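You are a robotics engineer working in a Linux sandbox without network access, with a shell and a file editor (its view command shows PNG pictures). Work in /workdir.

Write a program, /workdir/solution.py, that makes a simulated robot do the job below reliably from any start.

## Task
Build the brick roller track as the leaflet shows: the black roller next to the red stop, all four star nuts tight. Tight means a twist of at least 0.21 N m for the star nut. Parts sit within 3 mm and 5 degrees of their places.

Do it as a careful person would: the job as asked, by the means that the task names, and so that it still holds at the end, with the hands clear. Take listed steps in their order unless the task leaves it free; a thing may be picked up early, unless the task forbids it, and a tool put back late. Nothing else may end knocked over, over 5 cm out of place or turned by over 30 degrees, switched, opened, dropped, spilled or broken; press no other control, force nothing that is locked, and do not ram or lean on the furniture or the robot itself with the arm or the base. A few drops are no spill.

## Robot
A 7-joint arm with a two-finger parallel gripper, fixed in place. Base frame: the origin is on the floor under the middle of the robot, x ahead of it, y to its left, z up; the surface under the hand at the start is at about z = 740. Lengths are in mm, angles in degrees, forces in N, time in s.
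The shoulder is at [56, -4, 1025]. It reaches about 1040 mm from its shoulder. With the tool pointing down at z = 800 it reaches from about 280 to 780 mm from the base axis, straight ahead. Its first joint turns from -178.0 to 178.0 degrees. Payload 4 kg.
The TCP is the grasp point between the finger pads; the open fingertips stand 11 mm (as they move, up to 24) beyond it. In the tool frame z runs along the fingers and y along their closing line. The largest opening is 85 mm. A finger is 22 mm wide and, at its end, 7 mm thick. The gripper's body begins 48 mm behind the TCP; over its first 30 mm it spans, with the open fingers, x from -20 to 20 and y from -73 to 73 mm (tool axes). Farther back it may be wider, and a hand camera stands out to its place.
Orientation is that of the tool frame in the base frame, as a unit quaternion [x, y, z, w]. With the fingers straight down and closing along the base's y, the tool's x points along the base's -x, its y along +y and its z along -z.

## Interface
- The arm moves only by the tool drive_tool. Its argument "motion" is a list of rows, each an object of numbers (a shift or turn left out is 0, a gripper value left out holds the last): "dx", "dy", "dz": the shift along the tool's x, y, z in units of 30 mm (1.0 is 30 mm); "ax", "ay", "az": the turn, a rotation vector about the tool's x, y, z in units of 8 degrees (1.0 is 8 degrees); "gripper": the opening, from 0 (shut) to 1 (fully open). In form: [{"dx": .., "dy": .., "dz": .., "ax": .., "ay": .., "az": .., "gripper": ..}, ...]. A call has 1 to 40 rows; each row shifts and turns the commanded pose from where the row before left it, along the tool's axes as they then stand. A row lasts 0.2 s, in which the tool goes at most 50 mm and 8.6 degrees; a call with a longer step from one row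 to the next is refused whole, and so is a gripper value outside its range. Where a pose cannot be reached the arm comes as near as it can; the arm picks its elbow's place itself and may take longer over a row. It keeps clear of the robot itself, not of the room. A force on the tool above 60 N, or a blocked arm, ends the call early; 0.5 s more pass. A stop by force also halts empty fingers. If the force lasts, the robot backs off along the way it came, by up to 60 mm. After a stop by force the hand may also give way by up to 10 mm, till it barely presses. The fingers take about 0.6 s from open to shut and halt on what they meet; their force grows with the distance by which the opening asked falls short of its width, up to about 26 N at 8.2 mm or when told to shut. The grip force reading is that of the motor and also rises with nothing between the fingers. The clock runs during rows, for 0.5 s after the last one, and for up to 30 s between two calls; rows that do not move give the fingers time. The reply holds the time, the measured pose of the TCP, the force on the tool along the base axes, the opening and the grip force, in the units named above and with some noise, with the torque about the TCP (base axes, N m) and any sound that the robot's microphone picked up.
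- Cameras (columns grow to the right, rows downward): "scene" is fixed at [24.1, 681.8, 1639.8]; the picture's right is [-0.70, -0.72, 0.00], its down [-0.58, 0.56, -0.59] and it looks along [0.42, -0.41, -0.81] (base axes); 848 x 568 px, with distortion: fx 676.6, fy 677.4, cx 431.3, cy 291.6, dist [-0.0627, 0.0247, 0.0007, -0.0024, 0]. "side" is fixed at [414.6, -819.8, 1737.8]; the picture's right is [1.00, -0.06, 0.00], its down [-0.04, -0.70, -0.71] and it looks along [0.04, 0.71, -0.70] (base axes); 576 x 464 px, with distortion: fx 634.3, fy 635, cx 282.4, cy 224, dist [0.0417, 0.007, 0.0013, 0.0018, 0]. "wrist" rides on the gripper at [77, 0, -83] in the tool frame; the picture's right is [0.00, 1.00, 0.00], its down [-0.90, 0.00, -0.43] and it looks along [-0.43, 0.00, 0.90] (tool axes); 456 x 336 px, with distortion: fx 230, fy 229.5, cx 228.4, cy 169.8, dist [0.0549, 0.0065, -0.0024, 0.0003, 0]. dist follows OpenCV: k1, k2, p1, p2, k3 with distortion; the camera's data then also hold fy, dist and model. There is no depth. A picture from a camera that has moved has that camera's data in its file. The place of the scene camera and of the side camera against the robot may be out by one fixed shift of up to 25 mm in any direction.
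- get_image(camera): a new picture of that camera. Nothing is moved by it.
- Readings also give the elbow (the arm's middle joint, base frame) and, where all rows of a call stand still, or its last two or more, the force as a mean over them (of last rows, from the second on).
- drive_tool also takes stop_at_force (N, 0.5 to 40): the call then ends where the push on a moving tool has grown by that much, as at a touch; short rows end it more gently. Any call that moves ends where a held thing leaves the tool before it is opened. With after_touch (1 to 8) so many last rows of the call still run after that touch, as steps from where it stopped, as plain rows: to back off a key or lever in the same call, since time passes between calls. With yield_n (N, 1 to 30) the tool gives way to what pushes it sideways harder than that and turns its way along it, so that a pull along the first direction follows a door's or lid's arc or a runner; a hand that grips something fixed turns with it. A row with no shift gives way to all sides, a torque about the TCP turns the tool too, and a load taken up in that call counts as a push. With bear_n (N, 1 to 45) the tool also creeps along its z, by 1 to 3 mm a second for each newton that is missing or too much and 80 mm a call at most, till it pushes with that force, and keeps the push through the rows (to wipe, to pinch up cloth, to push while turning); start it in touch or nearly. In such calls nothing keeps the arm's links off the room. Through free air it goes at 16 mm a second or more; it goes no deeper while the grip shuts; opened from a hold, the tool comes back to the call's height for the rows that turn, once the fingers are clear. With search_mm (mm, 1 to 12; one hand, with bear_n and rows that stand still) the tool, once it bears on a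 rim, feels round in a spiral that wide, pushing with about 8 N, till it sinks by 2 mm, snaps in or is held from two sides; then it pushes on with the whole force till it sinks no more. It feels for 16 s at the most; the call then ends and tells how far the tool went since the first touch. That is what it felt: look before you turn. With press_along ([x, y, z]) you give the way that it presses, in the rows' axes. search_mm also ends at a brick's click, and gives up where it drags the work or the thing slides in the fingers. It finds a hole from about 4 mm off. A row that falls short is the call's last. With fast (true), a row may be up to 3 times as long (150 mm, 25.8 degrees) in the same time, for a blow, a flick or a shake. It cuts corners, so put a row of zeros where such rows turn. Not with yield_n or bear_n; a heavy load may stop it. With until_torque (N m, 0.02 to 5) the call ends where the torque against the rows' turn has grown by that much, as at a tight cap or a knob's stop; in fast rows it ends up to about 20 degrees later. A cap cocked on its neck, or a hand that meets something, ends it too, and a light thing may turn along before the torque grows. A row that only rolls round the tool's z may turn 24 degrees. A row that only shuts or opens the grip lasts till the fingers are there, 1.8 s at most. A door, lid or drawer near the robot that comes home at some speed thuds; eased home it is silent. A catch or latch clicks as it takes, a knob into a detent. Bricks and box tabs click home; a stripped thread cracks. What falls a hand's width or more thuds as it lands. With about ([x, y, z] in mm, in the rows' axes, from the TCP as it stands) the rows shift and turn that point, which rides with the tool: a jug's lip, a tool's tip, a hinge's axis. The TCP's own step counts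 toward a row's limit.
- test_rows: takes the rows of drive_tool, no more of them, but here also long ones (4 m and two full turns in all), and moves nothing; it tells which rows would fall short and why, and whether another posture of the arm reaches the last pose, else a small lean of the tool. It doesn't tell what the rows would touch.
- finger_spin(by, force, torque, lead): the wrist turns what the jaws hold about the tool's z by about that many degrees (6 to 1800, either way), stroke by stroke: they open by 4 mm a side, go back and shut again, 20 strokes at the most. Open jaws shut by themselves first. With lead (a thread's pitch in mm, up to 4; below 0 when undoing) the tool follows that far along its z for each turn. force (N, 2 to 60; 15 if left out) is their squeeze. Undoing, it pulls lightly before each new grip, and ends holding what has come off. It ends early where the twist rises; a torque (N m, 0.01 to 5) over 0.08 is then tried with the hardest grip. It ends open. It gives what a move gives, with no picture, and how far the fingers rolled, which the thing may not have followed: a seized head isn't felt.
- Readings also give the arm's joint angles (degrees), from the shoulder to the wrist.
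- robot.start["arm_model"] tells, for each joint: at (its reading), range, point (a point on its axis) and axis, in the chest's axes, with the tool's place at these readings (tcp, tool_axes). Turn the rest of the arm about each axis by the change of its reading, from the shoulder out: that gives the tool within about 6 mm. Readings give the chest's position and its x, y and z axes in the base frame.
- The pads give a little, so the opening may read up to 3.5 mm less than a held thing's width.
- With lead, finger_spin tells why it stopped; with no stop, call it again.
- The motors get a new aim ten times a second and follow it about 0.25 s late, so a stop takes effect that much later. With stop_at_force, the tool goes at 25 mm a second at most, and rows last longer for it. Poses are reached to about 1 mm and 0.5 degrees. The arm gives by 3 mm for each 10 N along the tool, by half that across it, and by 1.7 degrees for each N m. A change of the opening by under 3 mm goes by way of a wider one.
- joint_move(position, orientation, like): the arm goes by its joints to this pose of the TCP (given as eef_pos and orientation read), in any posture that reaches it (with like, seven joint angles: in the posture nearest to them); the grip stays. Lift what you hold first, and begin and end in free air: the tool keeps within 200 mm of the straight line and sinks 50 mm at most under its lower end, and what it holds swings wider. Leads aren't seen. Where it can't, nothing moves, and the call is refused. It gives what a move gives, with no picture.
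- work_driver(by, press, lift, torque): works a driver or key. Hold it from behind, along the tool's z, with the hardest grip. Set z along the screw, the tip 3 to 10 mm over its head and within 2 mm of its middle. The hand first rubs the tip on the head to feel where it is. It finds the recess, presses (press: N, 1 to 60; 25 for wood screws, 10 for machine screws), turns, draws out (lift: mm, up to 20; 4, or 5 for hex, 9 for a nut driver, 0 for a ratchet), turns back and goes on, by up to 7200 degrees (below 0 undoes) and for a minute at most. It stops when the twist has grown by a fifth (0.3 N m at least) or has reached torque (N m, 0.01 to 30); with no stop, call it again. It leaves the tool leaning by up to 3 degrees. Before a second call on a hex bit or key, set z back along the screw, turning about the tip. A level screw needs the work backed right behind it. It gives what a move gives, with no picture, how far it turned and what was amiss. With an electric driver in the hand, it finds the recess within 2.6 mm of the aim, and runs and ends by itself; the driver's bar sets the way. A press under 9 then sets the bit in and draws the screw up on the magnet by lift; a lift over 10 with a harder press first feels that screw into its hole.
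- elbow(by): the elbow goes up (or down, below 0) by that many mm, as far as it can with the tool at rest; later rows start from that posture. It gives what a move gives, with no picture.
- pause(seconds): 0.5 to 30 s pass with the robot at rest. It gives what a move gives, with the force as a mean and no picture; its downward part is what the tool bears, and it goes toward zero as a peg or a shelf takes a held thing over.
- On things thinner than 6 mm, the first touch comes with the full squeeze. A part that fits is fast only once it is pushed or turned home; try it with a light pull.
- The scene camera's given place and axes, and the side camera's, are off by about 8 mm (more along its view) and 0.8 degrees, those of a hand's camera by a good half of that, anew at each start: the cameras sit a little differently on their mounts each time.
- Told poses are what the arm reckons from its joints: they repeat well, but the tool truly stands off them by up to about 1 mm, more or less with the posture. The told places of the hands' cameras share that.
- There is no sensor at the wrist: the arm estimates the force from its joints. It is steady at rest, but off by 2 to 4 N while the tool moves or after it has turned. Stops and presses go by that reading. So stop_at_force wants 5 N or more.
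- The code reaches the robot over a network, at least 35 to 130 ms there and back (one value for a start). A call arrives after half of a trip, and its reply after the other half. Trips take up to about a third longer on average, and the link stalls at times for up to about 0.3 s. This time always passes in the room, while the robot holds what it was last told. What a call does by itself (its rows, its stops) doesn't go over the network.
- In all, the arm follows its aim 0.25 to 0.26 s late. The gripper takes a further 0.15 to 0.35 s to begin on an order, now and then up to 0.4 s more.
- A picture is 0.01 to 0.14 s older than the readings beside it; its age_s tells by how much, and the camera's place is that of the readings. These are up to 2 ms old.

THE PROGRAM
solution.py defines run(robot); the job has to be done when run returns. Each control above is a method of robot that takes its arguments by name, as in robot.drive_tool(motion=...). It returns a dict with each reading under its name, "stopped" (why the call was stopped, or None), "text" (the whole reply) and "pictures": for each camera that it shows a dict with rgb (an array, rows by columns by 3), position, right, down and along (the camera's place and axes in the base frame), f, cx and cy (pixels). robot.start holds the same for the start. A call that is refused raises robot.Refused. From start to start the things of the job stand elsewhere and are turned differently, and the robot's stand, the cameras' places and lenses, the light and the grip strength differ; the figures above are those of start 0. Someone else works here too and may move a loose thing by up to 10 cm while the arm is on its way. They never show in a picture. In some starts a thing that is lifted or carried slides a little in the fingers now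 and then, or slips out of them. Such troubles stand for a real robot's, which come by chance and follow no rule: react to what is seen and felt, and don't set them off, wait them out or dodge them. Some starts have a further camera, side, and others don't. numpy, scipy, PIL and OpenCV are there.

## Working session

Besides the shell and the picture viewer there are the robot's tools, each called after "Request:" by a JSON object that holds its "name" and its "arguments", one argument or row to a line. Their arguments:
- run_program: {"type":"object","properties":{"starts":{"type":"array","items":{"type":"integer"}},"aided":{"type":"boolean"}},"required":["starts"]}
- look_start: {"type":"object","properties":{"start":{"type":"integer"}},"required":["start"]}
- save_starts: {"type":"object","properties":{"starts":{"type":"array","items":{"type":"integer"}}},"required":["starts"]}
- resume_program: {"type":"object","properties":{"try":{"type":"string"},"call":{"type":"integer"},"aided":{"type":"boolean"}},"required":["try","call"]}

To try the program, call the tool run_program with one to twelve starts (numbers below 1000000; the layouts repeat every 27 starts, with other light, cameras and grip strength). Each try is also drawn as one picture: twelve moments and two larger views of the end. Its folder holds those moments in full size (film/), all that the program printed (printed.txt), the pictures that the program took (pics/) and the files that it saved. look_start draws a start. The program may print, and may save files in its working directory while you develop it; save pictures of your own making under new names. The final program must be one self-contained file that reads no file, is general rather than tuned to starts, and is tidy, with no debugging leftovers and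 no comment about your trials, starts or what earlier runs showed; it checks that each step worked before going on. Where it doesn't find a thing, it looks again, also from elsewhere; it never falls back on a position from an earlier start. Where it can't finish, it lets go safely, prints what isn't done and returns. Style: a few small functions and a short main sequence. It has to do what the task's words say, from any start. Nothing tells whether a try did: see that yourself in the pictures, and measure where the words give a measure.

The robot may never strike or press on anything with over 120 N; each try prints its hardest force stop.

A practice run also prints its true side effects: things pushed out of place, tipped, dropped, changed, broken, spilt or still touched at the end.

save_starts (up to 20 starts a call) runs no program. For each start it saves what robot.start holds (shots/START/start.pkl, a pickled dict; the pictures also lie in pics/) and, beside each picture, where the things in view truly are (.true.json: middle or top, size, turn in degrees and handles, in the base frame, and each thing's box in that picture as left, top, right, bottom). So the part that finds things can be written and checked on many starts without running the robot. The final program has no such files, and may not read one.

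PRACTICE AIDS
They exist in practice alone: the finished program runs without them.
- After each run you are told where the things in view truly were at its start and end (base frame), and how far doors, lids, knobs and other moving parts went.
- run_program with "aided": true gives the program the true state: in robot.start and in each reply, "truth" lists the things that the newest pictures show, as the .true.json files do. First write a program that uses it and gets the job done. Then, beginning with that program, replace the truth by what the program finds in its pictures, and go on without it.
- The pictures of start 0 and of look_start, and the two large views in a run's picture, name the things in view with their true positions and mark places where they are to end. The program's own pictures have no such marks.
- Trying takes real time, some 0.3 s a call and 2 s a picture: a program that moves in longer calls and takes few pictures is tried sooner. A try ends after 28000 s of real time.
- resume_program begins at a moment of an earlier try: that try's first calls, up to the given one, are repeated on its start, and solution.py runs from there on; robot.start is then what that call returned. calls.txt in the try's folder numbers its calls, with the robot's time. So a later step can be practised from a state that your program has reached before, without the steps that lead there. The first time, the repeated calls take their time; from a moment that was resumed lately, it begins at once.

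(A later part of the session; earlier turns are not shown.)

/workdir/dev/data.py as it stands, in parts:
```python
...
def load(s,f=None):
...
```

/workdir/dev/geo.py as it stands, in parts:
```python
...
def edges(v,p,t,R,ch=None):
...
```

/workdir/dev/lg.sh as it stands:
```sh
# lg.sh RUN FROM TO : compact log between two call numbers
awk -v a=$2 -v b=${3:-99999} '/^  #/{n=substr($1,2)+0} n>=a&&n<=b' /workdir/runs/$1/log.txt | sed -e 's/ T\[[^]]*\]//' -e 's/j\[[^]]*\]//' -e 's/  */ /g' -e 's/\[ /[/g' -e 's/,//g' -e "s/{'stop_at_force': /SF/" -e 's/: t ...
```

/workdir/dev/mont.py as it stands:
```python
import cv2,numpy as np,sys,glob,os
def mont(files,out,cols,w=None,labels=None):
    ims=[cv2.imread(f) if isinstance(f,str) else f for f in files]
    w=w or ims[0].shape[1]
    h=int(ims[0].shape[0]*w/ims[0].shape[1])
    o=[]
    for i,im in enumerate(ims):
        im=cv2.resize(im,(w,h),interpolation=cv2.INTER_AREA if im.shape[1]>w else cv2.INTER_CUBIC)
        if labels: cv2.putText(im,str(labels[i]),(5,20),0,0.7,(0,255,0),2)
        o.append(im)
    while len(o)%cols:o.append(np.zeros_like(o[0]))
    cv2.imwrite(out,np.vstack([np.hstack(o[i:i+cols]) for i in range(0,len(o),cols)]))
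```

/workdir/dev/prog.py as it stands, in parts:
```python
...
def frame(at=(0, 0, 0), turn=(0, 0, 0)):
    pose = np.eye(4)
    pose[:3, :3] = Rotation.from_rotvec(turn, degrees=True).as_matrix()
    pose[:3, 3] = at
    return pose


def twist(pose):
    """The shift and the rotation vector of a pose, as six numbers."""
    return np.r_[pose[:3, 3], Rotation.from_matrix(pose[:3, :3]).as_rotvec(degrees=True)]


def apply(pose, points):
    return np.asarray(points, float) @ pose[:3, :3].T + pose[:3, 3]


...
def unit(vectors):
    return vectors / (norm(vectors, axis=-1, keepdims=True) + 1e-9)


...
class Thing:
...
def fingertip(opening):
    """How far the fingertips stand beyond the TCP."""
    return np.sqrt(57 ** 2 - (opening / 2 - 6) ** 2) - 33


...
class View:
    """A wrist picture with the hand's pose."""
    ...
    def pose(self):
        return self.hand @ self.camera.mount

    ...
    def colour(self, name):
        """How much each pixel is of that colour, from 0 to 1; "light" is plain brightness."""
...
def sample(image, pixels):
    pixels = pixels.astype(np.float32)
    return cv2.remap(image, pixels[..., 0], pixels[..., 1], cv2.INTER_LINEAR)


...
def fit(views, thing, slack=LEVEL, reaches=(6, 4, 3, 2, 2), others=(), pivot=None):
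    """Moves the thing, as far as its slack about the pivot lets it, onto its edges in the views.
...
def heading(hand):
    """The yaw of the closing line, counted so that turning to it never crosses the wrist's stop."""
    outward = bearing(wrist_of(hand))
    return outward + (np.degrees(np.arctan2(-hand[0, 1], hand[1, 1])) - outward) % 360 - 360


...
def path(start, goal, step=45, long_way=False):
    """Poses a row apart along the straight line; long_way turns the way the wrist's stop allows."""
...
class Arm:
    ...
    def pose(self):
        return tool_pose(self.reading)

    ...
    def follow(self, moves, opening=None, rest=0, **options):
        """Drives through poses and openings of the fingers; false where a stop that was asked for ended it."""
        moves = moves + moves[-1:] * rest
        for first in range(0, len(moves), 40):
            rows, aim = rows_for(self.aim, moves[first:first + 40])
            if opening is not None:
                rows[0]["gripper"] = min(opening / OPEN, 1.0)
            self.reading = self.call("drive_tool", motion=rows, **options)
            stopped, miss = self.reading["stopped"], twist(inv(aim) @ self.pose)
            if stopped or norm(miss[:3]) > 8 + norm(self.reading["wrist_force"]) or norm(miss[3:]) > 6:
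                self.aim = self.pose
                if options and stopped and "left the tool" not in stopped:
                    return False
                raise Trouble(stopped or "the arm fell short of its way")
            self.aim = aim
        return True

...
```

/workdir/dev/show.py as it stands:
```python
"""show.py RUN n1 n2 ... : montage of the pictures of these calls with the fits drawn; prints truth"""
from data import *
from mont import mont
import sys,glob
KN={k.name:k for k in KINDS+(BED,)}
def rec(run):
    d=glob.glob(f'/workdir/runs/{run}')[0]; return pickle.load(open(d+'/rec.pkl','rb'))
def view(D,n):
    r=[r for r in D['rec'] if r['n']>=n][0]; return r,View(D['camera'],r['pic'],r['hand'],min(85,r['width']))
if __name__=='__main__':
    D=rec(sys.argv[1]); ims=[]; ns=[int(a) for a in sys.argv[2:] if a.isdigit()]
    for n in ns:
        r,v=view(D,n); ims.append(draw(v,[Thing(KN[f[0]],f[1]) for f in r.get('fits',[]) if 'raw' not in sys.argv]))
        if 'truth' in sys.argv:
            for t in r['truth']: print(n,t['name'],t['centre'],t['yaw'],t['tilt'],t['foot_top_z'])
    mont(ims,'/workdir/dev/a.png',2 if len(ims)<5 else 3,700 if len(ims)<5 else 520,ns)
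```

```bash
cd /workdir/dev; cat data.py; cat > slides.py <<'E'
"""slides.py RUN..: changes of the true hold (tool frame) between in-hand pictures"""
from show import *
names={'side plate':'slotted side plate'}
for run in sys.argv[1:]:
    D=rec(run); last=None
    for r in D['rec']:
        if not 5<r['width']<34: last=None; continue
        tr=[t for t in r['truth'] if 'bed' not in t['name'] and norm(np.array(t['centre'])-r['hand'][:3,3])<50 and t['name'] in('slotted side plate','end stop','keeper bar','guide rail','spacer','steel roller','brake roller')]
        if not tr: continue
        t=min(tr,key=lambda t:norm(np.array(t['centre'])-r['hand'][:3,3]))
        if t['name'] in('spacer','keeper bar','guide rail','slotted side plate','end stop') and r['width']>22: last=None; continue
        p=apply(inv(r['hand']),t['centre'])
        if last is not None and last[0]==(t['name'],r['step']) and r['n']-last[3]<12 and (norm(p-last[1])>1.8 or abs(t['tilt']-last[2])>1):
            print(run,r['n'],r['step'],t['name'],'tool',(p-last[1]).round(1),'base',(r['hand'][:3,:3]@(p-last[1])).round(1),'tilt',last[2],t['tilt'],'handtilt %.0f'%np.degrees(np.arcsin(r['hand'][2,0])),'z',t['centre'][2])
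        last=((t['name'],r['step']),p,t['tilt'],r['n'])
E
python3 slides.py 029_start{1,2,3,4,8,10,11,12,13,14,15,19} 027_start{1,2,3,4,8,10,11,12,13,15,19,26} 2>&1 | cut -c1-170 | head -80
```

```text
from prog import *
import pickle,prog
np.set_printoptions(precision=2,suppress=True,linewidth=200)
def load(s,f=None):
    L=pickle.load(open(f or f'/workdir/data/survey{s}.pkl','rb'))
    cam=Camera(dict(L[0]['read'],pictures={'wrist':L[0]['pic']}))
    V={}
    for l in L:
        if l.get('cam')=='wrist': V.setdefault(l['tag'],[]).append(View(cam,l['pic'],tool_pose(l['read']),l['read']['width']))
    cam.learn_wood(V['survey'])
    tr=[l for l in L if l.get('tag')=='scene']
    tr=tr[0]['truth'] if tr else None; tr=tr['things'] if isinstance(tr,dict) else tr
    return cam,V,tr
def draw(view,things,k=2,reach=None):
    im=cv2.resize(view.rgb[:,:,::-1],None,fx=k,fy=k,interpolation=cv2.INTER_CUBIC)
    def dot(u,c): cv2.circle(im,tuple(np.round(((u+.5)*k-.5)*8).astype(int).tolist()),5,c,-1,cv2.LINE_AA,3)
    for t in things:
      for g,c in edges_in_sight(view,t,solids_of(x for x in things if apart(x.pose,t.pose)>5)):
        if not g.size: continue
        e=find_edges(view,t.pose,g,c,reach or 2)
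        for u,o in zip(view.pixels(e[:,:3]),e[:,6]): dot(u,(0,255,0) if abs(o)<1 else (0,0,255))
    return im
def yaw(p): return np.degrees(np.arctan2(p[1,0],p[0,0]))
NAMES={'slotted side plate':PLATE,'keeper bar':KEEPER,'guide rail':RAIL,'steel roller':ROLLER,'brake roller':ROLLER,'end stop':STOP,'spacer':SPACER,'track bed':BED}
029_start1 134 roller 1 brake roller tool [-0.9 -0.4  1. ] base [-0.7  0.  -1.2] tilt 8 28 handtilt 9 z 802.0
029_start2 148 roller 1 brake roller tool [-0.3  0.1 -0.1] base [-0.3 -0.1  0.1] tilt 9 30 handtilt 10 z 802.0
029_start2 254 front keeper bar keeper bar tool [1.2 1.9 0.5] base [-1.9 -1.2 -0.2] tilt 0 1 handtilt 14 z 858.0
029_start2 281 rear keeper bar keeper bar tool [0.3 0.2 0.9] base [-0.1 -0.8 -0.5] tilt 0 4 handtilt 35 z 839.0
029_start2 290 rear keeper bar keeper bar tool [ 0.1 -0.6  0.3] base [ 0.6 -0.3 -0.2] tilt 4 0 handtilt 32 z 839.0
029_start2 368 spacer 4 spacer tool [ 0.7 -2.1  0.4] base [-0.9  2.   0.1] tilt 1 1 handtilt 35 z 864.0
029_start2 389 front guide rail guide rail tool [0.6 2.2 0.4] base [-2.2 -0.6 -0.2] tilt 0 1 handtilt 9 z 858.0
029_start2 392 front guide rail guide rail tool [-0.4  0.3  0.2] base [-0.3  0.4 -0.3] tilt 1 3 handtilt 7 z 839.0
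029_start2 409 rear guide rail guide rail tool [ 1.  -2.6  0.3] base [-2.6  0.9  0.5] tilt 0 0 handtilt 45 z 861.0
029_start3 145 roller 1 brake roller tool [ 0.5  0.4 -0.5] base [ 0.4 -0.1  0.7] tilt 9 28 handtilt 9 z 802.0
029_start3 249 front keeper bar keeper bar tool [0.3 0.  0.2] base [ 0.   0.3 -0.1] tilt 0 2 handtilt 13 z 856.0
029_start3 269 rear keeper bar keeper bar tool [1.7 1.2 2.8] base [ 1.2  3.  -1.3] tilt 0 0 handtilt 35 z 857.0
029_start3 350 spacer 4 spacer tool [1.1 1.6 0.5] base [ 1.9 -0.1  0.3] tilt 0 1 handtilt 35 z 861.0
029_start3 370 front guide rail guide rail tool [-1.3  1.7 -0.3] base [-1.7  1.4  0.2] tilt 0 2 handtilt 8 z 860.0
029_start3 374 front guide rail guide rail tool [-0.5 -0.6 -0.9] base [0.6 0.6 0.8] tilt 2 0 handtilt 6 z 850.0
029_start3 380 front guide rail guide rail tool [-0.2 -0.1 -0.9] base [0.1 0.3 0.9] tilt 0 3 handtilt 4 z 838.0
029_start3 383 front guide rail guide rail tool [-0.5 -0.   0.5] base [ 0.   0.5 -0.5] tilt 3 0 handtilt 4 z 825.0
029_start3 485 front guide rail guide rail tool [-0.7  2.2 -2.3] base [-2.2  2.2  1.1] tilt 0 1 handtilt 46 z 858.0
029_start3 533 front guide rail guide rail tool [ 0.8 -0.6 -0.6] base [ 0.6 -0.1  0.9] tilt 0 2 handtilt 48 z 845.0
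029_start4 162 roller 1 brake roller tool [0.2 0.2 0.1] base [ 0.2 -0.2  0. ] tilt 9 29 handtilt 10 z 802.0
029_start8 102 rear side plate slotted side plate tool [-1.7 -1.   0. ] base [ 1.   1.6 -0.3] tilt 0 0 handtilt 10 z 873.0
029_start8 122 end stop end stop tool [-0.2 -0.3  3.9] base [ 0.5  0.3 -3.9] tilt 0 0 handtilt 10 z 809.0
029_start8 142 roller 1 brake roller tool [ 0.5 -0.   0. ] base [0.5 0.  0.1] tilt 8 28 handtilt 10 z 802.0
029_start8 364 front keeper bar keeper bar tool [ 0.3  0.9 -1.5] base [ 0.9 -0.1  1.5] tilt 0 3 handtilt 15 z 842.0
029_start8 372 front keeper bar keeper bar tool [-0.1 -0.1  0.4] base [-0.1  0.  -0.4] tilt 3 1 handtilt 12 z 848.0
029_start8 379 front keeper bar keeper bar tool [ 0.8 -0.5 -0.5] base [-0.5  0.7  0.7] tilt 0 4 handtilt 12 z 839.0
029_start8 391 front keeper bar keeper bar tool [ 0.2  0.2 -1.4] base [ 0.2 -0.   1.4] tilt 4 9 handtilt 9 z 829.0
029_start10 144 roller 1 brake roller tool [ 0.1  0.1 -0.5] base [-0.   0.1  0.5] tilt 8 28 handtilt 9 z 801.0
029_start10 185 roller 3 steel roller tool [-1.2  0.2  4. ] base [-0.5 -0.2 -4.2] tilt 9 11 handtilt 10 z 798.0
029_start10 292 spacer 1 spacer tool [ 1.   0.8 -0.9] base [-0.1  1.1  1.1] tilt 0 2 handtilt 10 z 864.0
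029_start10 422 front guide rail guide rail tool [-0.2 -1.2  0.2] base [ 1.2  0.2 -0.3] tilt 0 2 handtilt 8 z 859.0
029_start10 425 front guide rail guide rail tool [ 0.4  0.1 -0.3] base [-0.1 -0.4  0.3] tilt 2 0 handtilt 7 z 840.0
029_start10 430 front guide rail guide rail tool [-0.2 -0.   0.5] base [ 0.   0.1 -0.5] tilt 1 3 handtilt 5 z 837.0
029_start10 433 front guide rail guide rail tool [-0.  -0.8 -0.1] base [0.8 0.  0.1] tilt 3 0 handtilt 5 z 825.0
029_start10 535 front guide rail guide rail tool [-2.4  0.3  2.2] base [-0.3  0.1 -3.3] tilt 0 0 handtilt 45 z 856.0
029_start11 142 roller 1 brake roller tool [-0.3  1.1  0.1] base [ 0.3  1.  -0.5] tilt 8 12 handtilt 9 z 802.0
029_start11 203 roller 4 steel roller tool [-0.1 -0.3  2.3] base [ 0.3  0.3 -2.3] tilt 9 10 handtilt 10 z 800.0
029_start11 228 roller 5 steel roller tool [-0.2 -0.   2.2] base [ 0.2  0.  -2.2] tilt 10 11 handtilt 10 z 782.0
029_start11 418 front guide rail guide rail tool [0.8 1.  0.5] base [ 1.   0.8 -0.4] tilt 0 2 handtilt 9 z 859.0
029_start11 438 rear guide rail guide rail tool [-0.6  0.2  1.8] base [ 0.2  0.8 -1.7] tilt 0 1 handtilt 45 z 857.0
029_start12 48 front side plate slotted side plate tool [ 0.3  2.  -1. ] base [-2.  -0.1  1. ] tilt 0 1 handtilt 9 z 874.0
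029_start12 105 rear side plate slotted side plate tool [ 1.3 -1.   1.3] base [-1.   1.5 -1.1] tilt 0 0 handtilt 10 z 871.0
029_start12 170 roller 1 brake roller tool [ 0.3  0.  -1.3] base [0.1 0.5 1.3] tilt 8 28 handtilt 9 z 802.0
029_start12 304 roller 5 steel roller tool [-0.4  0.  -0.1] base [-0.4 -0.   0. ] tilt 16 14 handtilt 10 z 783.0
029_start12 336 front keeper bar keeper bar tool [-1.  -0.8  1.3] base [ 0.1  1.  -1.5] tilt 1 1 handtilt 14 z 770.0
029_start12 387 front keeper bar keeper bar tool [ 0.1 -0.6  2.3] base [-0.6  0.7 -2.2] tilt 0 0 handtilt 15 z 857.0
029_start12 413 rear keeper bar keeper bar tool [ 0.2 -1.   5. ] base [-0.9  3.  -3.9] tilt 0 1 handtilt 35 z 854.0
029_start12 491 spacer 1 spacer tool [0.8 0.2 2.1] base [-0.8  0.8 -1.9] tilt 0 0 handtilt 10 z 860.0
029_start12 511 spacer 2 spacer tool [ 0.1 -1.6  0.7] base [-0.1  1.7 -0.7] tilt 0 1 handtilt 15 z 863.0
029_start12 577 front guide rail guide rail tool [1.2 0.  1.2] base [ 0.1  1.4 -1. ] tilt 0 2 handtilt 9 z 859.0
029_start12 599 rear guide rail guide rail tool [-1.2  0.4  7.2] base [ 0.6  5.2 -5.1] tilt 0 1 handtilt 55 z 854.0
029_start13 143 roller 1 brake roller tool [-1.   0.8  0.3] base [-1.  -0.9  0. ] tilt 8 22 handtilt 5 z 802.0
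029_start14 142 roller 1 brake roller tool [-0.3  0.8 -0.1] base [-0.3 -0.8  0.3] tilt 9 29 handtilt 10 z 803.0
029_start14 388 front guide rail guide rail tool [-0.5 -0.3  0.8] base [-0.3 -0.4 -0.9] tilt 0 2 handtilt 8 z 858.0
029_start15 63 front side plate slotted side plate tool [ 0.7 -1.9  0.7] base [ 2.  -0.8 -0.6] tilt 0 0 handtilt 10 z 873.0
029_start15 100 rear side plate slotted side plate tool [-1.8  0.4 -0.9] base [ 0.5 -1.9  0.6] tilt 0 0 handtilt 10 z 873.0
029_start15 144 roller 1 brake roller tool [-0.3 -0.1  0.3] base [-0.2 -0.1 -0.3] tilt 9 30 handtilt 9 z 801.0
029_start15 246 front keeper bar keeper bar tool [ 1.2 -3.3  0.4] base [ 3.3 -1.1 -0.1] tilt 0 1 handtilt 14 z 858.0
029_start19 149 roller 1 brake roller tool [0.3 0.3 0. ] base [ 0.3 -0.3  0.2] tilt 8 22 handtilt 4 z 802.0
029_start19 484 front guide rail guide rail tool [ 0.5  0.  -0.5] base [-0.  -0.4  0.5] tilt 2 4 handtilt 6 z 840.0
027_start1 110 roller 1 brake roller tool [ 0.3 -0.3  0.1] base [ 0.3  0.3 -0.1] tilt 10 30 handtilt 9 z 801.0
027_start1 123 roller 1 brake roller tool [ 0.2 -0.2  2.4] base [ 0.6 -0.7 -2.3] tilt 29 30 handtilt 9 z 797.0
027_start2 42 front side plate slotted side plate tool [1.7 0.8 0.2] base [-0.8 -1.7  0.1] tilt 0 0 handtilt 10 z 873.0
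027_start2 108 roller 1 brake roller tool [ 0.5 -0.6 -0.7] base [0.4 0.8 0.6] tilt 10 30 handtilt 9 z 803.0
027_start2 290 spacer 1 spacer tool [-1.5  0.7  0.7] base [-1.   1.2 -1. ] tilt 0 0 handtilt 10 z 886.0
027_start3 75 rear side plate slotted side plate tool [-0.3  2.3  0.6] base [-2.3  0.2 -0.6] tilt 0 0 handtilt 10 z 872.0
027_start3 103 rear side plate slotted side plate tool [ 2.3 -1.8  0.1] base [2.3 1.8 0.2] tilt 0 1 handtilt 8 z 786.0
027_start3 148 rear side plate slotted side plate tool [-1.2  1.2 -0.7] base [-1.2  1.3  0.5] tilt 0 1 handtilt 10 z 872.0
027_start3 304 rear keeper bar keeper bar tool [0.4 1.9 2.6] base [ 1.9  1.8 -1.9] tilt 0 1 handtilt 35 z 858.0
027_start3 425 front guide rail guide rail tool [-0.8  1.4 -1.9] base [-1.4  1.9  0.9] tilt 0 0 handtilt 40 z 860.0
027_start4 136 rear side plate slotted side plate tool [0.4 0.1 3.3] base [-0.  -1.  -3.1] tilt 0 1 handtilt 10 z 870.0
027_start4 172 roller 1 brake roller tool [-0.6 -0.7  0.5] base [-0.5  0.4 -0.8] tilt 8 28 handtilt 10 z 802.0
027_start8 73 rear side plate slotted side plate tool [-2.2 -0.6  0. ] base [ 0.6  2.1 -0.4] tilt 0 0 handtilt 10 z 874.0
027_start8 112 roller 1 brake roller tool [ 0.2 -0.3  0.7] base [ 0.3  0.1 -0.7] tilt 8 30 handtilt 9 z 801.0
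027_start8 227 rear keeper bar keeper bar tool [ 1.2 -0.3  2.2] base [ 2.3 -0.6 -0.9] tilt 0 3 handtilt 40 z 770.0
027_start10 224 rear keeper bar keeper bar tool [-2.5  1.1  1.4] base [ 1.1 -1.3 -2.6] tilt 0 2 handtilt 35 z 856.0
027_start10 229 rear keeper bar keeper bar tool [-0.1 -0.5  0.1] base [-0.5 -0.  -0.1] tilt 2 0 handtilt 35 z 837.0
027_start10 300 spacer 4 spacer tool [-1.8 -0.5 -0.7] base [-1.9  0.5  0.2] tilt 0 1 handtilt 15 z 864.0
027_start11 42 front side plate slotted side plate tool [-1.7  0.6  0.3] base [-0.6  1.6 -0.6] tilt 0 1 handtilt 10 z 872.0
027_start11 211 front keeper bar keeper bar tool [-0.6 -0.4 -0. ] base [-0.4 -0.5 -0.3] tilt 0 3 handtilt 35 z 839.0
```

```bash
cd /workdir/dev; sh lg.sh 029_start3 360 384 | cut -c1-140; python3 show.py 029_start3 365 367 370 374; cp a.png b.png;  python3 show.py 029_start12 595 597 599 603
```

```text
 #361 3 t456 [548.5 -32.7 797.5] F[-2.5 -1.5 -2.5] w29.9 
 fit rail q1.00 d [-0. -0.3 0. 0. 0. 0. ] at [551.1 -33.1 747. ] -0.3 err [0.1 -0.1 0. ]
 #363 5 t458 [549.0 -33.1 767.9] F[3.4 1.7 -1.1] w29.9 SF12} 
 fit rail q0.93 d [-0. -0.1 0. 0. 0. -0.1] at [551.1 -33.1 747. ] -0.3 err [0.1 -0.1 0. ]
 #365 1 t460 [549.1 -33.0 768.1] F[3.3 1.9 -1.2] w18.0 
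 #366 5 t461 [549.6 -33.0 807.3] F[4.0 1.6 -1.5] w18.0 
 fit rail hand q1.00 d [0. -0.1 0.7 -0. 1.7 0.1] at [551.8 -32.9 786.9] -0.3 err [-0.2 -0.9 0.9]
 #369 17 t465 [538.8 274.4 881.2] F[0.3 1.9 -0.2] w18.0 
 lineup
 fit rail hand q0.50 d [0. 0.2 1.4 0. 1.7 -0. ] at [538.4 272.6 862.1] -91.3 err [0.4 -1.4 2.1]
 #371 3 t467 [538.7 274.6 873.8] F[1.7 3.1 2.3] w18.0 
 #372 3 t468 [539.1 274.6 873.3] F[-0.3 3.0 3.6] w18.0 
 #373 6 t469 [539.1 274.1 870.4] F[0.3 -2.1 0.1] w18.0 SF12} stopped in row 5
 fit rail hand q0.60 d [0. 0.4 1.7 0. 1.4 -0.1] at [538.6 272.9 852.9] -91.4 err [-0.4 -2.1 2.9]
 #375 3 t471 [539.3 275.0 873.0] F[-0.3 -0.6 -0.7] w18.0 
 lineup
 fit rail hand q0.63 d [0. 0.3 1.4 0. 1.3 -0. ] at [538.9 273.7 856.9] -91.2 err [-0.1 -1.3 4.9]
 #377 3 t472 [539.4 272.2 870.5] F[-0.7 -0.4 0.5] w18.0 
 #378 3 t473 [538.7 271.8 869.8] F[-0.1 -1.1 1.8] w18.0 
 #379 6 t475 [539.0 271.8 858.1] F[2.1 -1.6 -1.6] w18.0 SF12} 
 fit rail hand q0.75 d [0. 0.2 1. 0. 0.8 -0. ] at [538.9 271.1 843. ] -91.3 err [-0.1 -1.9 5. ]
 off [[-0.2 -2.1 19.8] [0.4 -2.1 16.2]] defl [0.1 -0.3 -0. ]
 #381 4 t476 [539.0 272.4 845.6] F[2.0 -2.3 0.7] w18.0 SF15} stopped in row 4
 #382 3 t478 [539.0 272.4 845.6] F[1.8 -1.9 0.1] w18.0 
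 fit rail hand q0.73 d [0. 0.3 0.8 0. 0.7 -0. ] at [538.8 271.7 831.3] -91.2 err [-0.2 -2.3 6.3]
 #384 3 t479 [539.0 272.4 845.6] F[0.0 0.5 0.2] w18.0 SF15} stopped in row 3
```

View /workdir/dev/b.png

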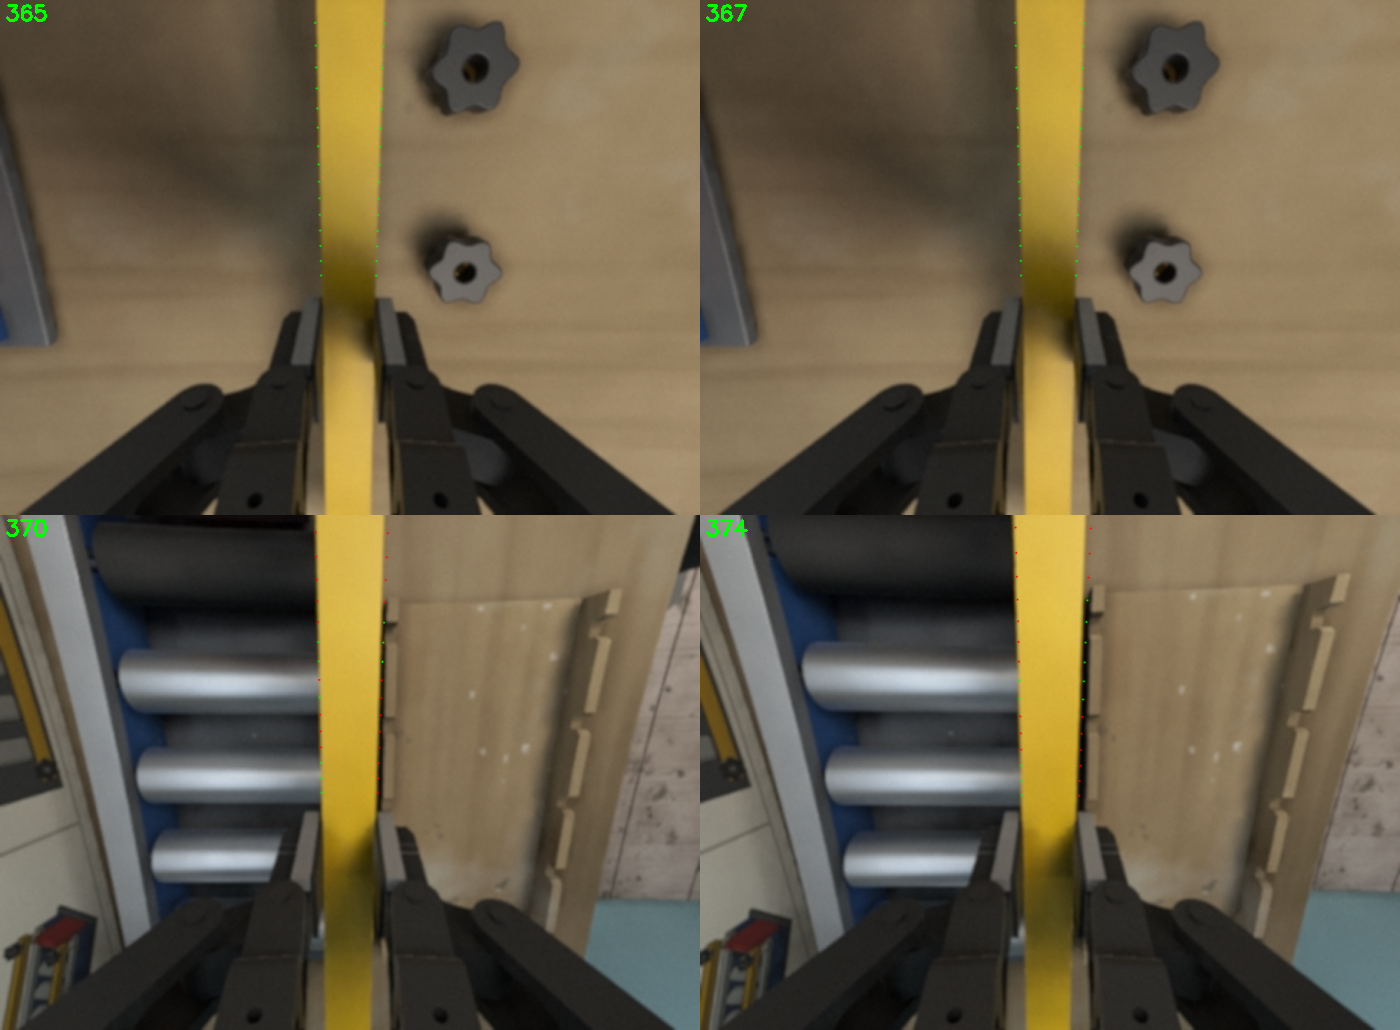

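```bash
cd /workdir/dev; cat > hold.py <<'E'
"""offline test of the in-hand fit"""
from show import *
import prog,os
TN={'side plate':'slotted side plate'}
def cases():
    if os.path.exists('/workdir/data/hold.pkl'): return pickle.load(open('/workdir/data/hold.pkl','rb'))
    out=[]
    for s in (1,2,3,4,8,10,11,12,13,14,15,19):
        D=rec(f'029_start{s}'); cur=None; prev=None
        for r in D['rec']:
            f=r.get('fits',[])
            if len(f)==1 and f[0][0] not in('roller','track bed','star nut') and 5<r['width']<20.5:
                name=f[0][0]
                tr=[t for t in r['truth'] if t['name']==TN.get(name,name)]
                t=min(tr,key=lambda t:norm(np.array(t['centre'])-r['hand'][:3,3])) if tr else None
                if cur is None:
                    cur=dict(run=s,name=name,hold=inv(r['hand'])@f[0][2],camera=D['camera'],pics=[],pre=prev); out.append(cur)
                cur['pics'].append((r['n'],r['pic'],r['hand'],r['width'],t))
            else: cur=None; prev=(r['n'],r['pic'],r['hand'],r['width'],f)
    pickle.dump(out,open('/workdir/data/hold.pkl','wb')); return out
def find_edges(view, pose, edges, colour, reach):
    points = apply(pose, edges[0])
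    pixels = view.pixels(points)
    slope = np.stack([view.pixels(points + step) - pixels for step in np.eye(3) / 10], -1) * 10
    tangent, outward = (np.einsum("nij,nj->ni", slope, v @ pose[:3, :3].T) for v in edges[1:])
    across = unit(tangent[:, ::-1] * (1, -1))
    across *= np.sign((across * outward).sum(1, keepdims=True))
    steps = np.arange(-reach - 3.5, reach + 3.6, 0.5)
    line = pixels[:, None] + steps[:, None] * across[:, None]
    profile, raw = (sum(sample(image, line + k * unit(tangent)[:, None]) for k in (-1, 0, 1)) / 3 for image in (view.colour(colour), (np.float32(view.rgb)/255)**GAMMA))
    fall = np.maximum(profile[:, :-4] - profile[:, 4:], 0)
    change = norm(raw[:, :-4] - raw[:, 4:], axis=-1)
    steps = steps[2:-2]
    best = np.argmax(fall * np.exp(-0.5 * (steps / reach) ** 2)*(np.abs(steps)<reach+.6), 1)
    offset = peak = steps[best]
    for _ in range(IT):
        weight = change ** 2 * np.exp(-0.5*((steps - offset[:, None])/SIG)**2)
        offset = (weight * steps).sum(1) / (weight.sum(1) + 1e-9)
    offset[(fall[np.arange(len(best)),best] < 0.15) | (np.abs(peak) > reach)] = np.nan
    seen = sample(view.clear, line)[:, len(steps) // 2 - 1:len(steps) // 2 + 6].min(1) > 0.9
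    return np.c_[points, np.einsum("ni,nij->nj", across, slope), offset, np.full(len(points), colour != "light")][seen]
GAMMA=1;IT=3;SIG=1.5
if __name__=='__main__':
  C=cases(); old=prog.find_edges
  for label,fe,blur,GAMMA in(('old',old,.5,1),('raw',find_edges,.5,1),('raw.1',find_edges,.1,1),('lin.1',find_edges,.1,2.2)):
    prog.find_edges=fe; prog.BLUR=blur; R={}
    for c in C:
        for n,pic,hand,w,t in c['pics'][:3]:
            if t is None: continue
            v=View(c['camera'],pic,hand,w); th=Thing(KN[c['name']],hand@c['hold']); b=th.pose
            pads=frame(apply(hand,(0,0,fingertip(w)-10)),(0,0,heading(hand)))
            q=fit([v],th,(3,0.5,3,0,2,0.3),(10,6,4,2,2),pivot=pads)
            d=twist(inv(pads)@th.pose@inv(b)@pads)
            e=pads[:3,:3].T@(th.pose[:3,3]-t['centre'])
            tilt=np.degrees(np.arcsin(hand[2,0]))
            if norm(b[:3,3]-t['centre'])<10: R.setdefault((c['name'],'blind' if tilt<25 and c['name'] in('guide rail','keeper bar') else ''),[]).append([e[0],e[2],np.degrees(np.arcsin(abs(th.pose[2,0])))-t['tilt'],q,d[0],d[2],d[4]])
    print(label)
    for k,v in sorted(R.items()): print('  ',k,len(v),'mean',np.mean(v,0),'sd',np.std(v,0))
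E
python3 hold.py
```

```text
old
   ('end stop', '') 36 mean [ 1.19 -1.15  0.96  0.95  0.69 -1.29 -0.96] sd [0.9  0.74 0.6  0.05 0.43 0.98 0.57]
   ('guide rail', '') 40 mean [ 0.98  1.53  0.26  0.93  0.47  1.11 -0.44] sd [1.74 1.25 0.48 0.07 0.49 0.68 0.41]
   ('guide rail', 'blind') 24 mean [-0.27  2.42 -0.11  0.85  0.    2.46  1.22] sd [0.65 1.09 1.36 0.15 0.04 1.08 0.48]
   ('keeper bar', '') 31 mean [ 0.62  1.38  0.25  0.85  0.17  0.95 -0.24] sd [1.25 0.97 0.54 0.13 0.67 0.5  0.56]
   ('keeper bar', 'blind') 39 mean [-0.02  1.58 -0.22  0.73  0.01  1.55  0.71] sd [0.6  1.05 0.79 0.22 0.03 0.68 0.39]
   ('side plate', '') 74 mean [-0.1  -0.42  0.37  0.9   0.02 -0.47  0.2 ] sd [0.74 1.51 0.71 0.07 0.2  1.43 0.79]
   ('spacer', '') 95 mean [ 0.25  0.12  0.02  0.69  0.06  0.1  -0.04] sd [1.18 0.51 0.49 0.17 0.86 0.44 0.36]
raw
   ('end stop', '') 36 mean [ 0.31 -0.33  0.23  0.97  0.13 -0.47 -0.15] sd [0.64 0.56 0.19 0.07 0.26 0.89 0.22]
   ('guide rail', '') 40 mean [-0.18  0.43  0.17  0.99 -0.69  0.   -0.42] sd [1.64 1.3  0.39 0.02 0.31 0.39 0.31]
   ('guide rail', 'blind') 24 mean [-0.17  0.29 -0.03  0.94 -0.    0.32  0.36] sd [0.64 0.58 0.76 0.1  0.02 0.47 0.35]
   ('keeper bar', '') 31 mean [-0.3   0.33  0.17  0.86 -0.75 -0.1  -0.25] sd [1.13 1.04 0.51 0.12 0.4  0.46 0.5 ]
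   ('keeper bar', 'blind') 39 mean [ 0.09 -0.06 -0.11  0.75  0.01  0.04  0.05] sd [0.61 0.69 0.43 0.2  0.01 0.42 0.23]
   ('side plate', '') 74 mean [-0.1  -0.36  0.29  0.91  0.02 -0.41  0.22] sd [0.76 1.33 0.62 0.06 0.19 1.28 0.65]
   ('spacer', '') 95 mean [0.26 0.09 0.05 0.68 0.08 0.07 0.2 ] sd [1.27 0.6  0.51 0.18 0.99 0.46 0.36]
raw.1
   ('end stop', '') 36 mean [ 0.46 -0.5   0.3   0.97  0.23 -0.64 -0.27] sd [0.62 0.54 0.21 0.06 0.25 0.92 0.23]
   ('guide rail', '') 40 mean [ 0.14  0.7   0.16  0.99 -0.37  0.28 -0.4 ] sd [1.33 1.18 0.39 0.02 0.77 0.74 0.31]
   ('guide rail', 'blind') 24 mean [-0.18  0.39 -0.1   0.95 -0.01  0.41  0.4 ] sd [0.65 0.81 0.75 0.09 0.03 0.76 0.39]
   ('keeper bar', '') 31 mean [-0.33  0.29  0.17  0.86 -0.78 -0.13 -0.24] sd [1.12 1.13 0.49 0.12 0.51 0.66 0.52]
   ('keeper bar', 'blind') 39 mean [ 0.09 -0.1  -0.11  0.75  0.   -0.    0.05] sd [0.61 0.91 0.44 0.19 0.02 0.72 0.29]
   ('side plate', '') 74 mean [-0.13  0.03  0.19  0.91 -0.   -0.02  0.28] sd [0.73 0.53 0.35 0.06 0.17 0.56 0.29]
   ('spacer', '') 95 mean [0.23 0.15 0.06 0.68 0.06 0.13 0.21] sd [1.27 0.61 0.51 0.18 0.99 0.48 0.36]
lin.1
   ('end stop', '') 36 mean [ 0.42 -0.41  0.37  0.96  0.16 -0.55 -0.36] sd [0.62 0.51 0.25 0.06 0.25 0.95 0.22]
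   ('guide rail', '') 40 mean [-0.17 -0.33  0.07  0.99 -0.62 -0.74 -0.08] sd [1.25 1.18 0.3  0.03 0.87 0.71 0.27]
   ('guide rail', 'blind') 24 mean [-0.11 -0.55  0.17  0.88  0.02 -0.52  0.01] sd [0.64 0.53 0.68 0.14 0.02 0.49 0.33]
   ('keeper bar', '') 31 mean [-0.6  -0.54  0.08  0.86 -1.   -0.91 -0.03] sd [1.05 1.21 0.39 0.12 0.48 0.66 0.58]
   ('keeper bar', 'blind') 39 mean [ 0.16 -1.1   0.18  0.75  0.02 -0.93 -0.28] sd [0.62 0.78 0.49 0.2  0.02 0.6  0.28]
   ('side plate', '') 74 mean [-0.05  0.06  0.14  0.9   0.04  0.01 -0.01] sd [0.73 0.49 0.27 0.06 0.15 0.48 0.29]
   ('spacer', '') 95 mean [ 0.05  0.51  0.03  0.68 -0.15  0.49 -0.07] sd [1.29 0.62 0.49 0.18 1.02 0.46 0.38]
```

```bash
cd /workdir/dev; cat > hold2.py <<'E'
import hold
from hold import *
C=cases(); prog.find_edges=hold.find_edges
for blur,slack in((.1,(2,.5,4,0,2,.3)),(.05,(1,.5,4,0,1.5,.3)),(0,(1,.5,4,0,1.5,.3))):
    prog.BLUR=blur; R={}; print('BLUR',blur,slack)
    for c in C:
        t0=c['pics'][0][4]
        for n,pic,hand,w,t in c['pics'][:2]:
            if t is None: continue
            v=View(c['camera'],pic,hand,w); th=Thing(KN[c['name']],hand@c['hold']); b=th.pose
            pads=hand@frame((0,0,fingertip(w)-10))
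            q=fit([v],th,slack,(10,6,4,2,2),pivot=pads)
            d=twist(inv(pads)@th.pose@inv(b)@pads)
            e0=pads[:3,:3].T@(t['centre']-b[:3,3])
            if norm(e0)>10: continue
            if norm(e0[[0,2]])>2.6 or norm(d[[0,2]])>1.8: print('   ',c['run'],n,c['name'],'tilt %.0f'%np.degrees(np.arcsin(hand[2,0])),'true',e0[[0,2]].round(1),t['tilt'],'est',d[[0,2,4]].round(1),'q%.2f'%q)
            else: R.setdefault(c['name'],[]).append(d[[0,2,4]])
    for k,v in sorted(R.items()): print('  ',k,len(v),'mean',np.mean(v,0),'sd',np.std(v,0))
E
python3 hold2.py
```

```text
BLUR 0.1 (2, 0.5, 4, 0, 2, 0.3)
    1 54 side plate tilt 10 true [ 0.1 -0.3] 0 est [-0.3  5.9  3.7] q0.76
    1 238 keeper bar tilt 15 true [ 0.2 -0.3] 0 est [-0.1  1.8 -0.2] q1.00
    1 392 spacer tilt 30 true [ 0.3 -0.1] 0 est [-1.9 -5.1  0.2] q0.24
    2 365 spacer tilt 35 true [0.2 0.2] 1 est [-1.4 -4.8 -0.1] q0.14
    3 347 spacer tilt 35 true [ 0.5 -0.3] 0 est [-2.  -5.  -0.4] q0.19
    3 370 guide rail tilt 8 true [-0.9 -0.1] 2 est [ 0.1 -1.9  0.4] q0.87
    3 485 guide rail tilt 46 true [-1.2 -2.8] 1 est [ 0.5 -1.1 -0.4] q0.88
    8 122 end stop tilt 10 true [-0.1  3.8] 0 est [-0.8  3.9 -0.2] q1.00
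    10 535 guide rail tilt 45 true [-1.2  2.7] 0 est [-0.2  1.2 -0.9] q0.98
    12 84 side plate tilt 0 true [-1.   0.6] 0 est [-0.3  1.8 -0.1] q0.88
    12 410 keeper bar tilt 35 true [ 0.6 -0.1] 0 est [ 0.4  3.3 -0.4] q0.99
    12 413 keeper bar tilt 35 true [0.8 4.9] 1 est [ 0.3  1.7 -0.5] q0.78
    12 508 spacer tilt 15 true [-2.6 -0.5] 0 est [-0.2 -0.1  0. ] q0.72
    12 528 spacer tilt 10 true [-3.1 -0.5] 0 est [-0.4  0.3 -0.1] q0.69
    12 596 guide rail tilt 55 true [0.6 1.3] 0 est [ 0.   2.  -0.4] q0.97
    12 599 guide rail tilt 55 true [-0.6  8.4] 1 est [ 0.4  2.6 -0.7] q1.00
    12 763 guide rail tilt 45 true [-0.7 -1.6] 0 est [ 0.2 -2.2  0.1] q1.00
    12 766 guide rail tilt 45 true [-0.3 -0.1] 0 est [ 0.4 -2.3 -0. ] q1.00
    14 347 spacer tilt 45 true [-0.1 -0.2] 0 est [ 1.9  5.9 -0.2] q0.30
   end stop 23 mean [-0.28  0.37 -0.24] sd [0.31 0.39 0.22]
   guide rail 36 mean [ 0.18  0.07 -0.04] sd [0.25 0.8  0.31]
   keeper bar 44 mean [ 0.14  0.49 -0.04] sd [0.25 0.75 0.25]
   side plate 48 mean [0.01 0.03 0.28] sd [0.21 0.52 0.29]
   spacer 59 mean [ 0.13 -0.11  0.26] sd [0.28 0.36 0.36]
BLUR 0.05 (1, 0.5, 4, 0, 1.5, 0.3)
    1 238 keeper bar tilt 15 true [ 0.2 -0.3] 0 est [-0.   2.  -0.1] q1.00
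    1 392 spacer tilt 30 true [ 0.3 -0.1] 0 est [-0.6 -6.8  0.1] q0.19
    2 365 spacer tilt 35 true [0.2 0.2] 1 est [-0.4 -5.9 -0. ] q0.14
    2 409 guide rail tilt 45 true [ 0.4 -0.5] 0 est [ 0.1 -1.8 -0.2] q1.00
    3 347 spacer tilt 35 true [ 0.5 -0.3] 0 est [-0.5 -6.4  0.1] q0.20
    3 370 guide rail tilt 8 true [-0.9 -0.1] 2 est [ 0.  -2.1  0.3] q0.87
    3 482 guide rail tilt 45 true [-0.5 -0.5] 0 est [ 0.2 -1.8 -0.2] q1.00
    3 485 guide rail tilt 46 true [-1.2 -2.8] 1 est [ 0.1 -1.3 -0.2] q0.86
    8 122 end stop tilt 10 true [-0.1  3.8] 0 est [-0.7  3.9 -0.2] q1.00
    10 535 guide rail tilt 45 true [-1.2  2.7] 0 est [-0.2  1.2 -0.9] q0.98
    12 84 side plate tilt 0 true [-1.   0.6] 0 est [-0.3  1.8 -0.1] q0.88
    12 410 keeper bar tilt 35 true [ 0.6 -0.1] 0 est [ 0.1  3.4 -0.2] q0.97
    12 413 keeper bar tilt 35 true [0.8 4.9] 1 est [ 0.   1.6 -0.4] q0.75
    12 508 spacer tilt 15 true [-2.6 -0.5] 0 est [-0.1 -0.2 -0. ] q0.72
    12 528 spacer tilt 10 true [-3.1 -0.5] 0 est [-0.2  0.1 -0.1] q0.69
    12 596 guide rail tilt 55 true [0.6 1.3] 0 est [-0.   2.1 -0.4] q0.97
    12 599 guide rail tilt 55 true [-0.6  8.4] 1 est [ 0.1  2.6 -0.5] q1.00
    12 763 guide rail tilt 45 true [-0.7 -1.6] 0 est [ 0.1 -2.4  0.2] q1.00
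    12 766 guide rail tilt 45 true [-0.3 -0.1] 0 est [ 0.2 -2.5  0.1] q1.00
    14 347 spacer tilt 45 true [-0.1 -0.2] 0 est [ 0.6  8.  -0.1] q0.24
   end stop 23 mean [-0.25  0.34 -0.22] sd [0.3  0.36 0.19]
   guide rail 34 mean [0.06 0.14 0.  ] sd [0.1  0.75 0.24]
   keeper bar 44 mean [0.06 0.52 0.02] sd [0.09 0.8  0.18]
   side plate 49 mean [ 0.01 -0.01  0.23] sd [0.19 0.53 0.24]
   spacer 59 mean [ 0.06 -0.06  0.17] sd [0.14 0.28 0.24]
BLUR 0 (1, 0.5, 4, 0, 1.5, 0.3)
    1 238 keeper bar tilt 15 true [ 0.2 -0.3] 0 est [-0.   2.  -0.1] q1.00
    1 392 spacer tilt 30 true [ 0.3 -0.1] 0 est [-0.6 -6.7  0.1] q0.19
    2 365 spacer tilt 35 true [0.2 0.2] 1 est [-0.4 -5.9 -0. ] q0.14
    2 409 guide rail tilt 45 true [ 0.4 -0.5] 0 est [ 0.1 -1.9 -0.2] q1.00
    3 347 spacer tilt 35 true [ 0.5 -0.3] 0 est [-0.5 -6.4  0.1] q0.20
    3 370 guide rail tilt 8 true [-0.9 -0.1] 2 est [ 0.  -2.1  0.3] q0.87
    3 482 guide rail tilt 45 true [-0.5 -0.5] 0 est [ 0.2 -1.9 -0.2] q1.00
    3 485 guide rail tilt 46 true [-1.2 -2.8] 1 est [ 0.1 -1.3 -0.2] q0.86
    8 122 end stop tilt 10 true [-0.1  3.8] 0 est [-0.7  3.9 -0.2] q1.00
    10 266 keeper bar tilt 35 true [0.3 0.1] 0 est [0.1 1.8 0. ] q1.00
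    10 535 guide rail tilt 45 true [-1.2  2.7] 0 est [-0.2  1.2 -0.9] q0.98
    12 84 side plate tilt 0 true [-1.   0.6] 0 est [-0.3  1.8 -0.1] q0.88
    12 410 keeper bar tilt 35 true [ 0.6 -0.1] 0 est [ 0.1  3.5 -0.2] q0.97
    12 413 keeper bar tilt 35 true [0.8 4.9] 1 est [ 0.   1.6 -0.4] q0.75
    12 508 spacer tilt 15 true [-2.6 -0.5] 0 est [-0.1 -0.2 -0. ] q0.72
    12 528 spacer tilt 10 true [-3.1 -0.5] 0 est [-0.2  0.1 -0.1] q0.69
    12 596 guide rail tilt 55 true [0.6 1.3] 0 est [-0.   2.2 -0.4] q0.97
    12 599 guide rail tilt 55 true [-0.6  8.4] 1 est [ 0.1  2.7 -0.5] q1.00
    12 763 guide rail tilt 45 true [-0.7 -1.6] 0 est [ 0.1 -2.5  0.1] q1.00
    12 766 guide rail tilt 45 true [-0.3 -0.1] 0 est [ 0.2 -2.6  0.1] q1.00
    14 347 spacer tilt 45 true [-0.1 -0.2] 0 est [ 0.6  8.  -0.1] q0.24
   end stop 23 mean [-0.26  0.34 -0.22] sd [0.3  0.36 0.19]
   guide rail 34 mean [0.06 0.13 0.  ] sd [0.1  0.75 0.24]
   keeper bar 43 mean [0.06 0.49 0.02] sd [0.09 0.79 0.18]
   side plate 49 mean [ 0.01 -0.01  0.24] sd [0.19 0.53 0.24]
   spacer 59 mean [ 0.06 -0.06  0.17] sd [0.14 0.28 0.24]
```

```bash
cd /workdir/dev; cat > drops.py <<'E'
"""drops.py RUN..: each drop, and how things lay in the next pictures"""
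from show import *
import re
for run in sys.argv[1:]:
    L=open(f'/workdir/runs/{run}/log.txt').read().split('\n'); D=None; step=''; tg=0
    for i,l in enumerate(L):
        if l.startswith('STEP'): step=l
        m=re.match(r'  #(\d+) (\S+) t(\d+) (\[.*?\])',l)
        if m and m[2]=='1' and 'w0.0' not in l: tg=int(m[3]); pg=m[4]
        if m and 'left the tool' in l:
            D=D or rec(run); n=int(m[1])
            before=[r for r in D['rec'] if r['n']<n][-1]; bed=[t for r in D['rec'] if r['n']<n for t in r['truth'] if t['name']=='track bed'][-1]
            print(run,step,'#',n,'dt',int(m[3])-tg,'from',pg,'at',m[4],'bed',bed['centre'][:2])
            old={(t['name'],*np.round(t['centre'])) for r in D['rec'] if r['n']<n for t in r['truth']}
            seen=set()
            for r in [r for r in D['rec'] if r['n']>n][:16]:
                for t in r['truth']:
                    k=(t['name'],*np.round(t['centre']))
                    if k not in seen and not any(o[0]==k[0] and norm(np.subtract(o[1:],k[1:]))<3 for o in old): seen.add(k); print('      ',r['n'],t['name'],t['centre'],'yaw',t['yaw'],'tilt',t['tilt'],t['foot_top_z'])
E
python3 drops.py 029_start{4,10,12,19} 027_start{4,10,11,12,19,1,2,3,8,13,15,26} 2>&1 | cut -c1-170 | head -80; grep -h -i -E "nut|drop" ../runs/029_start12/*.txt | grep -v "^  *nut q\|STEP\|plan\|fit\|STOCK" | head; ls ../runs/029_start12
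```

```text
029_start4 STEP 276 rear keeper bar # 288 dt 5 from [566.3, 423.6, 768.6] at [605.6, 306.5, 888.6] bed [601.0, 142.0]
       296 keeper bar [561.0, 412.0, 745.0] yaw -6.0 tilt 0 [740.0, 750.0]
029_start4 STEP 735 star nut 3 # 747 dt 6 from [541.9, 562.7, 768.8] at [537.7, 284.7, 889.5] bed [601.0, 142.0]
029_start10 STEP 361 front guide rail # 370 dt 2 from [547.8, -17.5, 767.3] at [547.8, -17.0, 807.0] bed [551.0, 286.0]
029_start10 STEP 361 front guide rail # 653 dt 6 from [503.9, -200.6, 767.1] at [427.5, -202.2, 1270.3] bed [551.0, 285.0]
029_start12 STEP 239 roller 5 # 251 dt 2 from [503.8, 353.9, 775.6] at [505.8, 354.6, 818.8] bed [655.0, 272.0]
029_start12 STEP 991 star nut 3 # 1003 dt 4 from [556.6, 656.9, 768.9] at [577.4, 523.0, 890.3] bed [655.0, 272.0]
029_start19 STEP 178 roller 3 # 190 dt 2 from [501.4, 148.4, 775.5] at [501.9, 148.3, 815.7] bed [651.0, 199.0]
029_start19 STEP 351 spacer 2 # 363 dt 3 from [754.1, -227.5, 766.9] at [739.3, -76.8, 887.6] bed [651.0, 199.0]
029_start19 STEP 511 star nut 1 # 523 dt 7 from [449.8, -169.4, 769.2] at [543.2, -10.1, 889.2] bed [651.0, 199.0]
027_start4 STEP 64 rear side plate # 74 dt 3 from [545.5, 369.5, 781.3] at [547.9, 371.0, 825.2] bed [603.0, 142.0]
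027_start11 STEP 257 spacer 2 # 268 dt 7 from [457.1, -104.8, 767.1] at [540.0, 173.1, 888.4] bed [550.0, 297.0]
       274 spacer [525.0, 107.0, 750.0] yaw -97.0 tilt 0 [740.0, 760.0]
027_start11 STEP 354 front guide rail # 364 dt 5 from [587.9, -39.6, 766.3] at [557.5, 56.8, 976.7] bed [550.0, 297.0]
       370 guide rail [602.0, -23.0, 747.0] yaw -3.0 tilt 0 [740.0, 754.0]
027_start19 STEP 65 rear side plate # 73 dt 2 from [566.0, 415.0, 781.4] at [565.5, 416.1, 821.2] bed [651.0, 199.0]
       107 track bed [662.0, 280.0, 791.0] yaw -72.0 tilt 0 [740.0, 843.0]
       107 slotted side plate [557.0, 446.0, 760.0] yaw 10.0 tilt 0 [740.0, 780.0]
       107 keeper bar [580.0, 479.0, 745.0] yaw 5.0 tilt 0 [740.0, 750.0]
       107 slotted side plate [604.0, 260.0, 768.0] yaw 108.0 tilt 0 [748.0, 788.0]
       114 track bed [662.0, 281.0, 791.0] yaw -72.0 tilt 0 [740.0, 843.0]
       114 slotted side plate [557.0, 449.0, 760.0] yaw 10.0 tilt 0 [740.0, 780.0]
       114 keeper bar [580.0, 481.0, 745.0] yaw 5.0 tilt 0 [740.0, 750.0]
       114 slotted side plate [603.0, 261.0, 768.0] yaw 108.0 tilt 0 [748.0, 788.0]
027_start15 STEP 213 rear keeper bar # 417 dt 56 from [581.0, 510.5, 768.2] at [235.0, -12.9, 897.9] bed [601.0, 293.0]
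TROUBLE in fetch no star nut was found
TROUBLE in fetch no star nut was found
TROUBLE in fetch no star nut was found
TROUBLE in fetch no star nut was found
TROUBLE in fetch no star nut was found
TROUBLE in fetch no star nut was found
trouble: no star nut was found
trouble: no star nut was found
trouble: no star nut was found
trouble: no star nut was found
calls.txt
film
film.png
log.txt
pics
printed.txt
rec.pkl
solution.py
```

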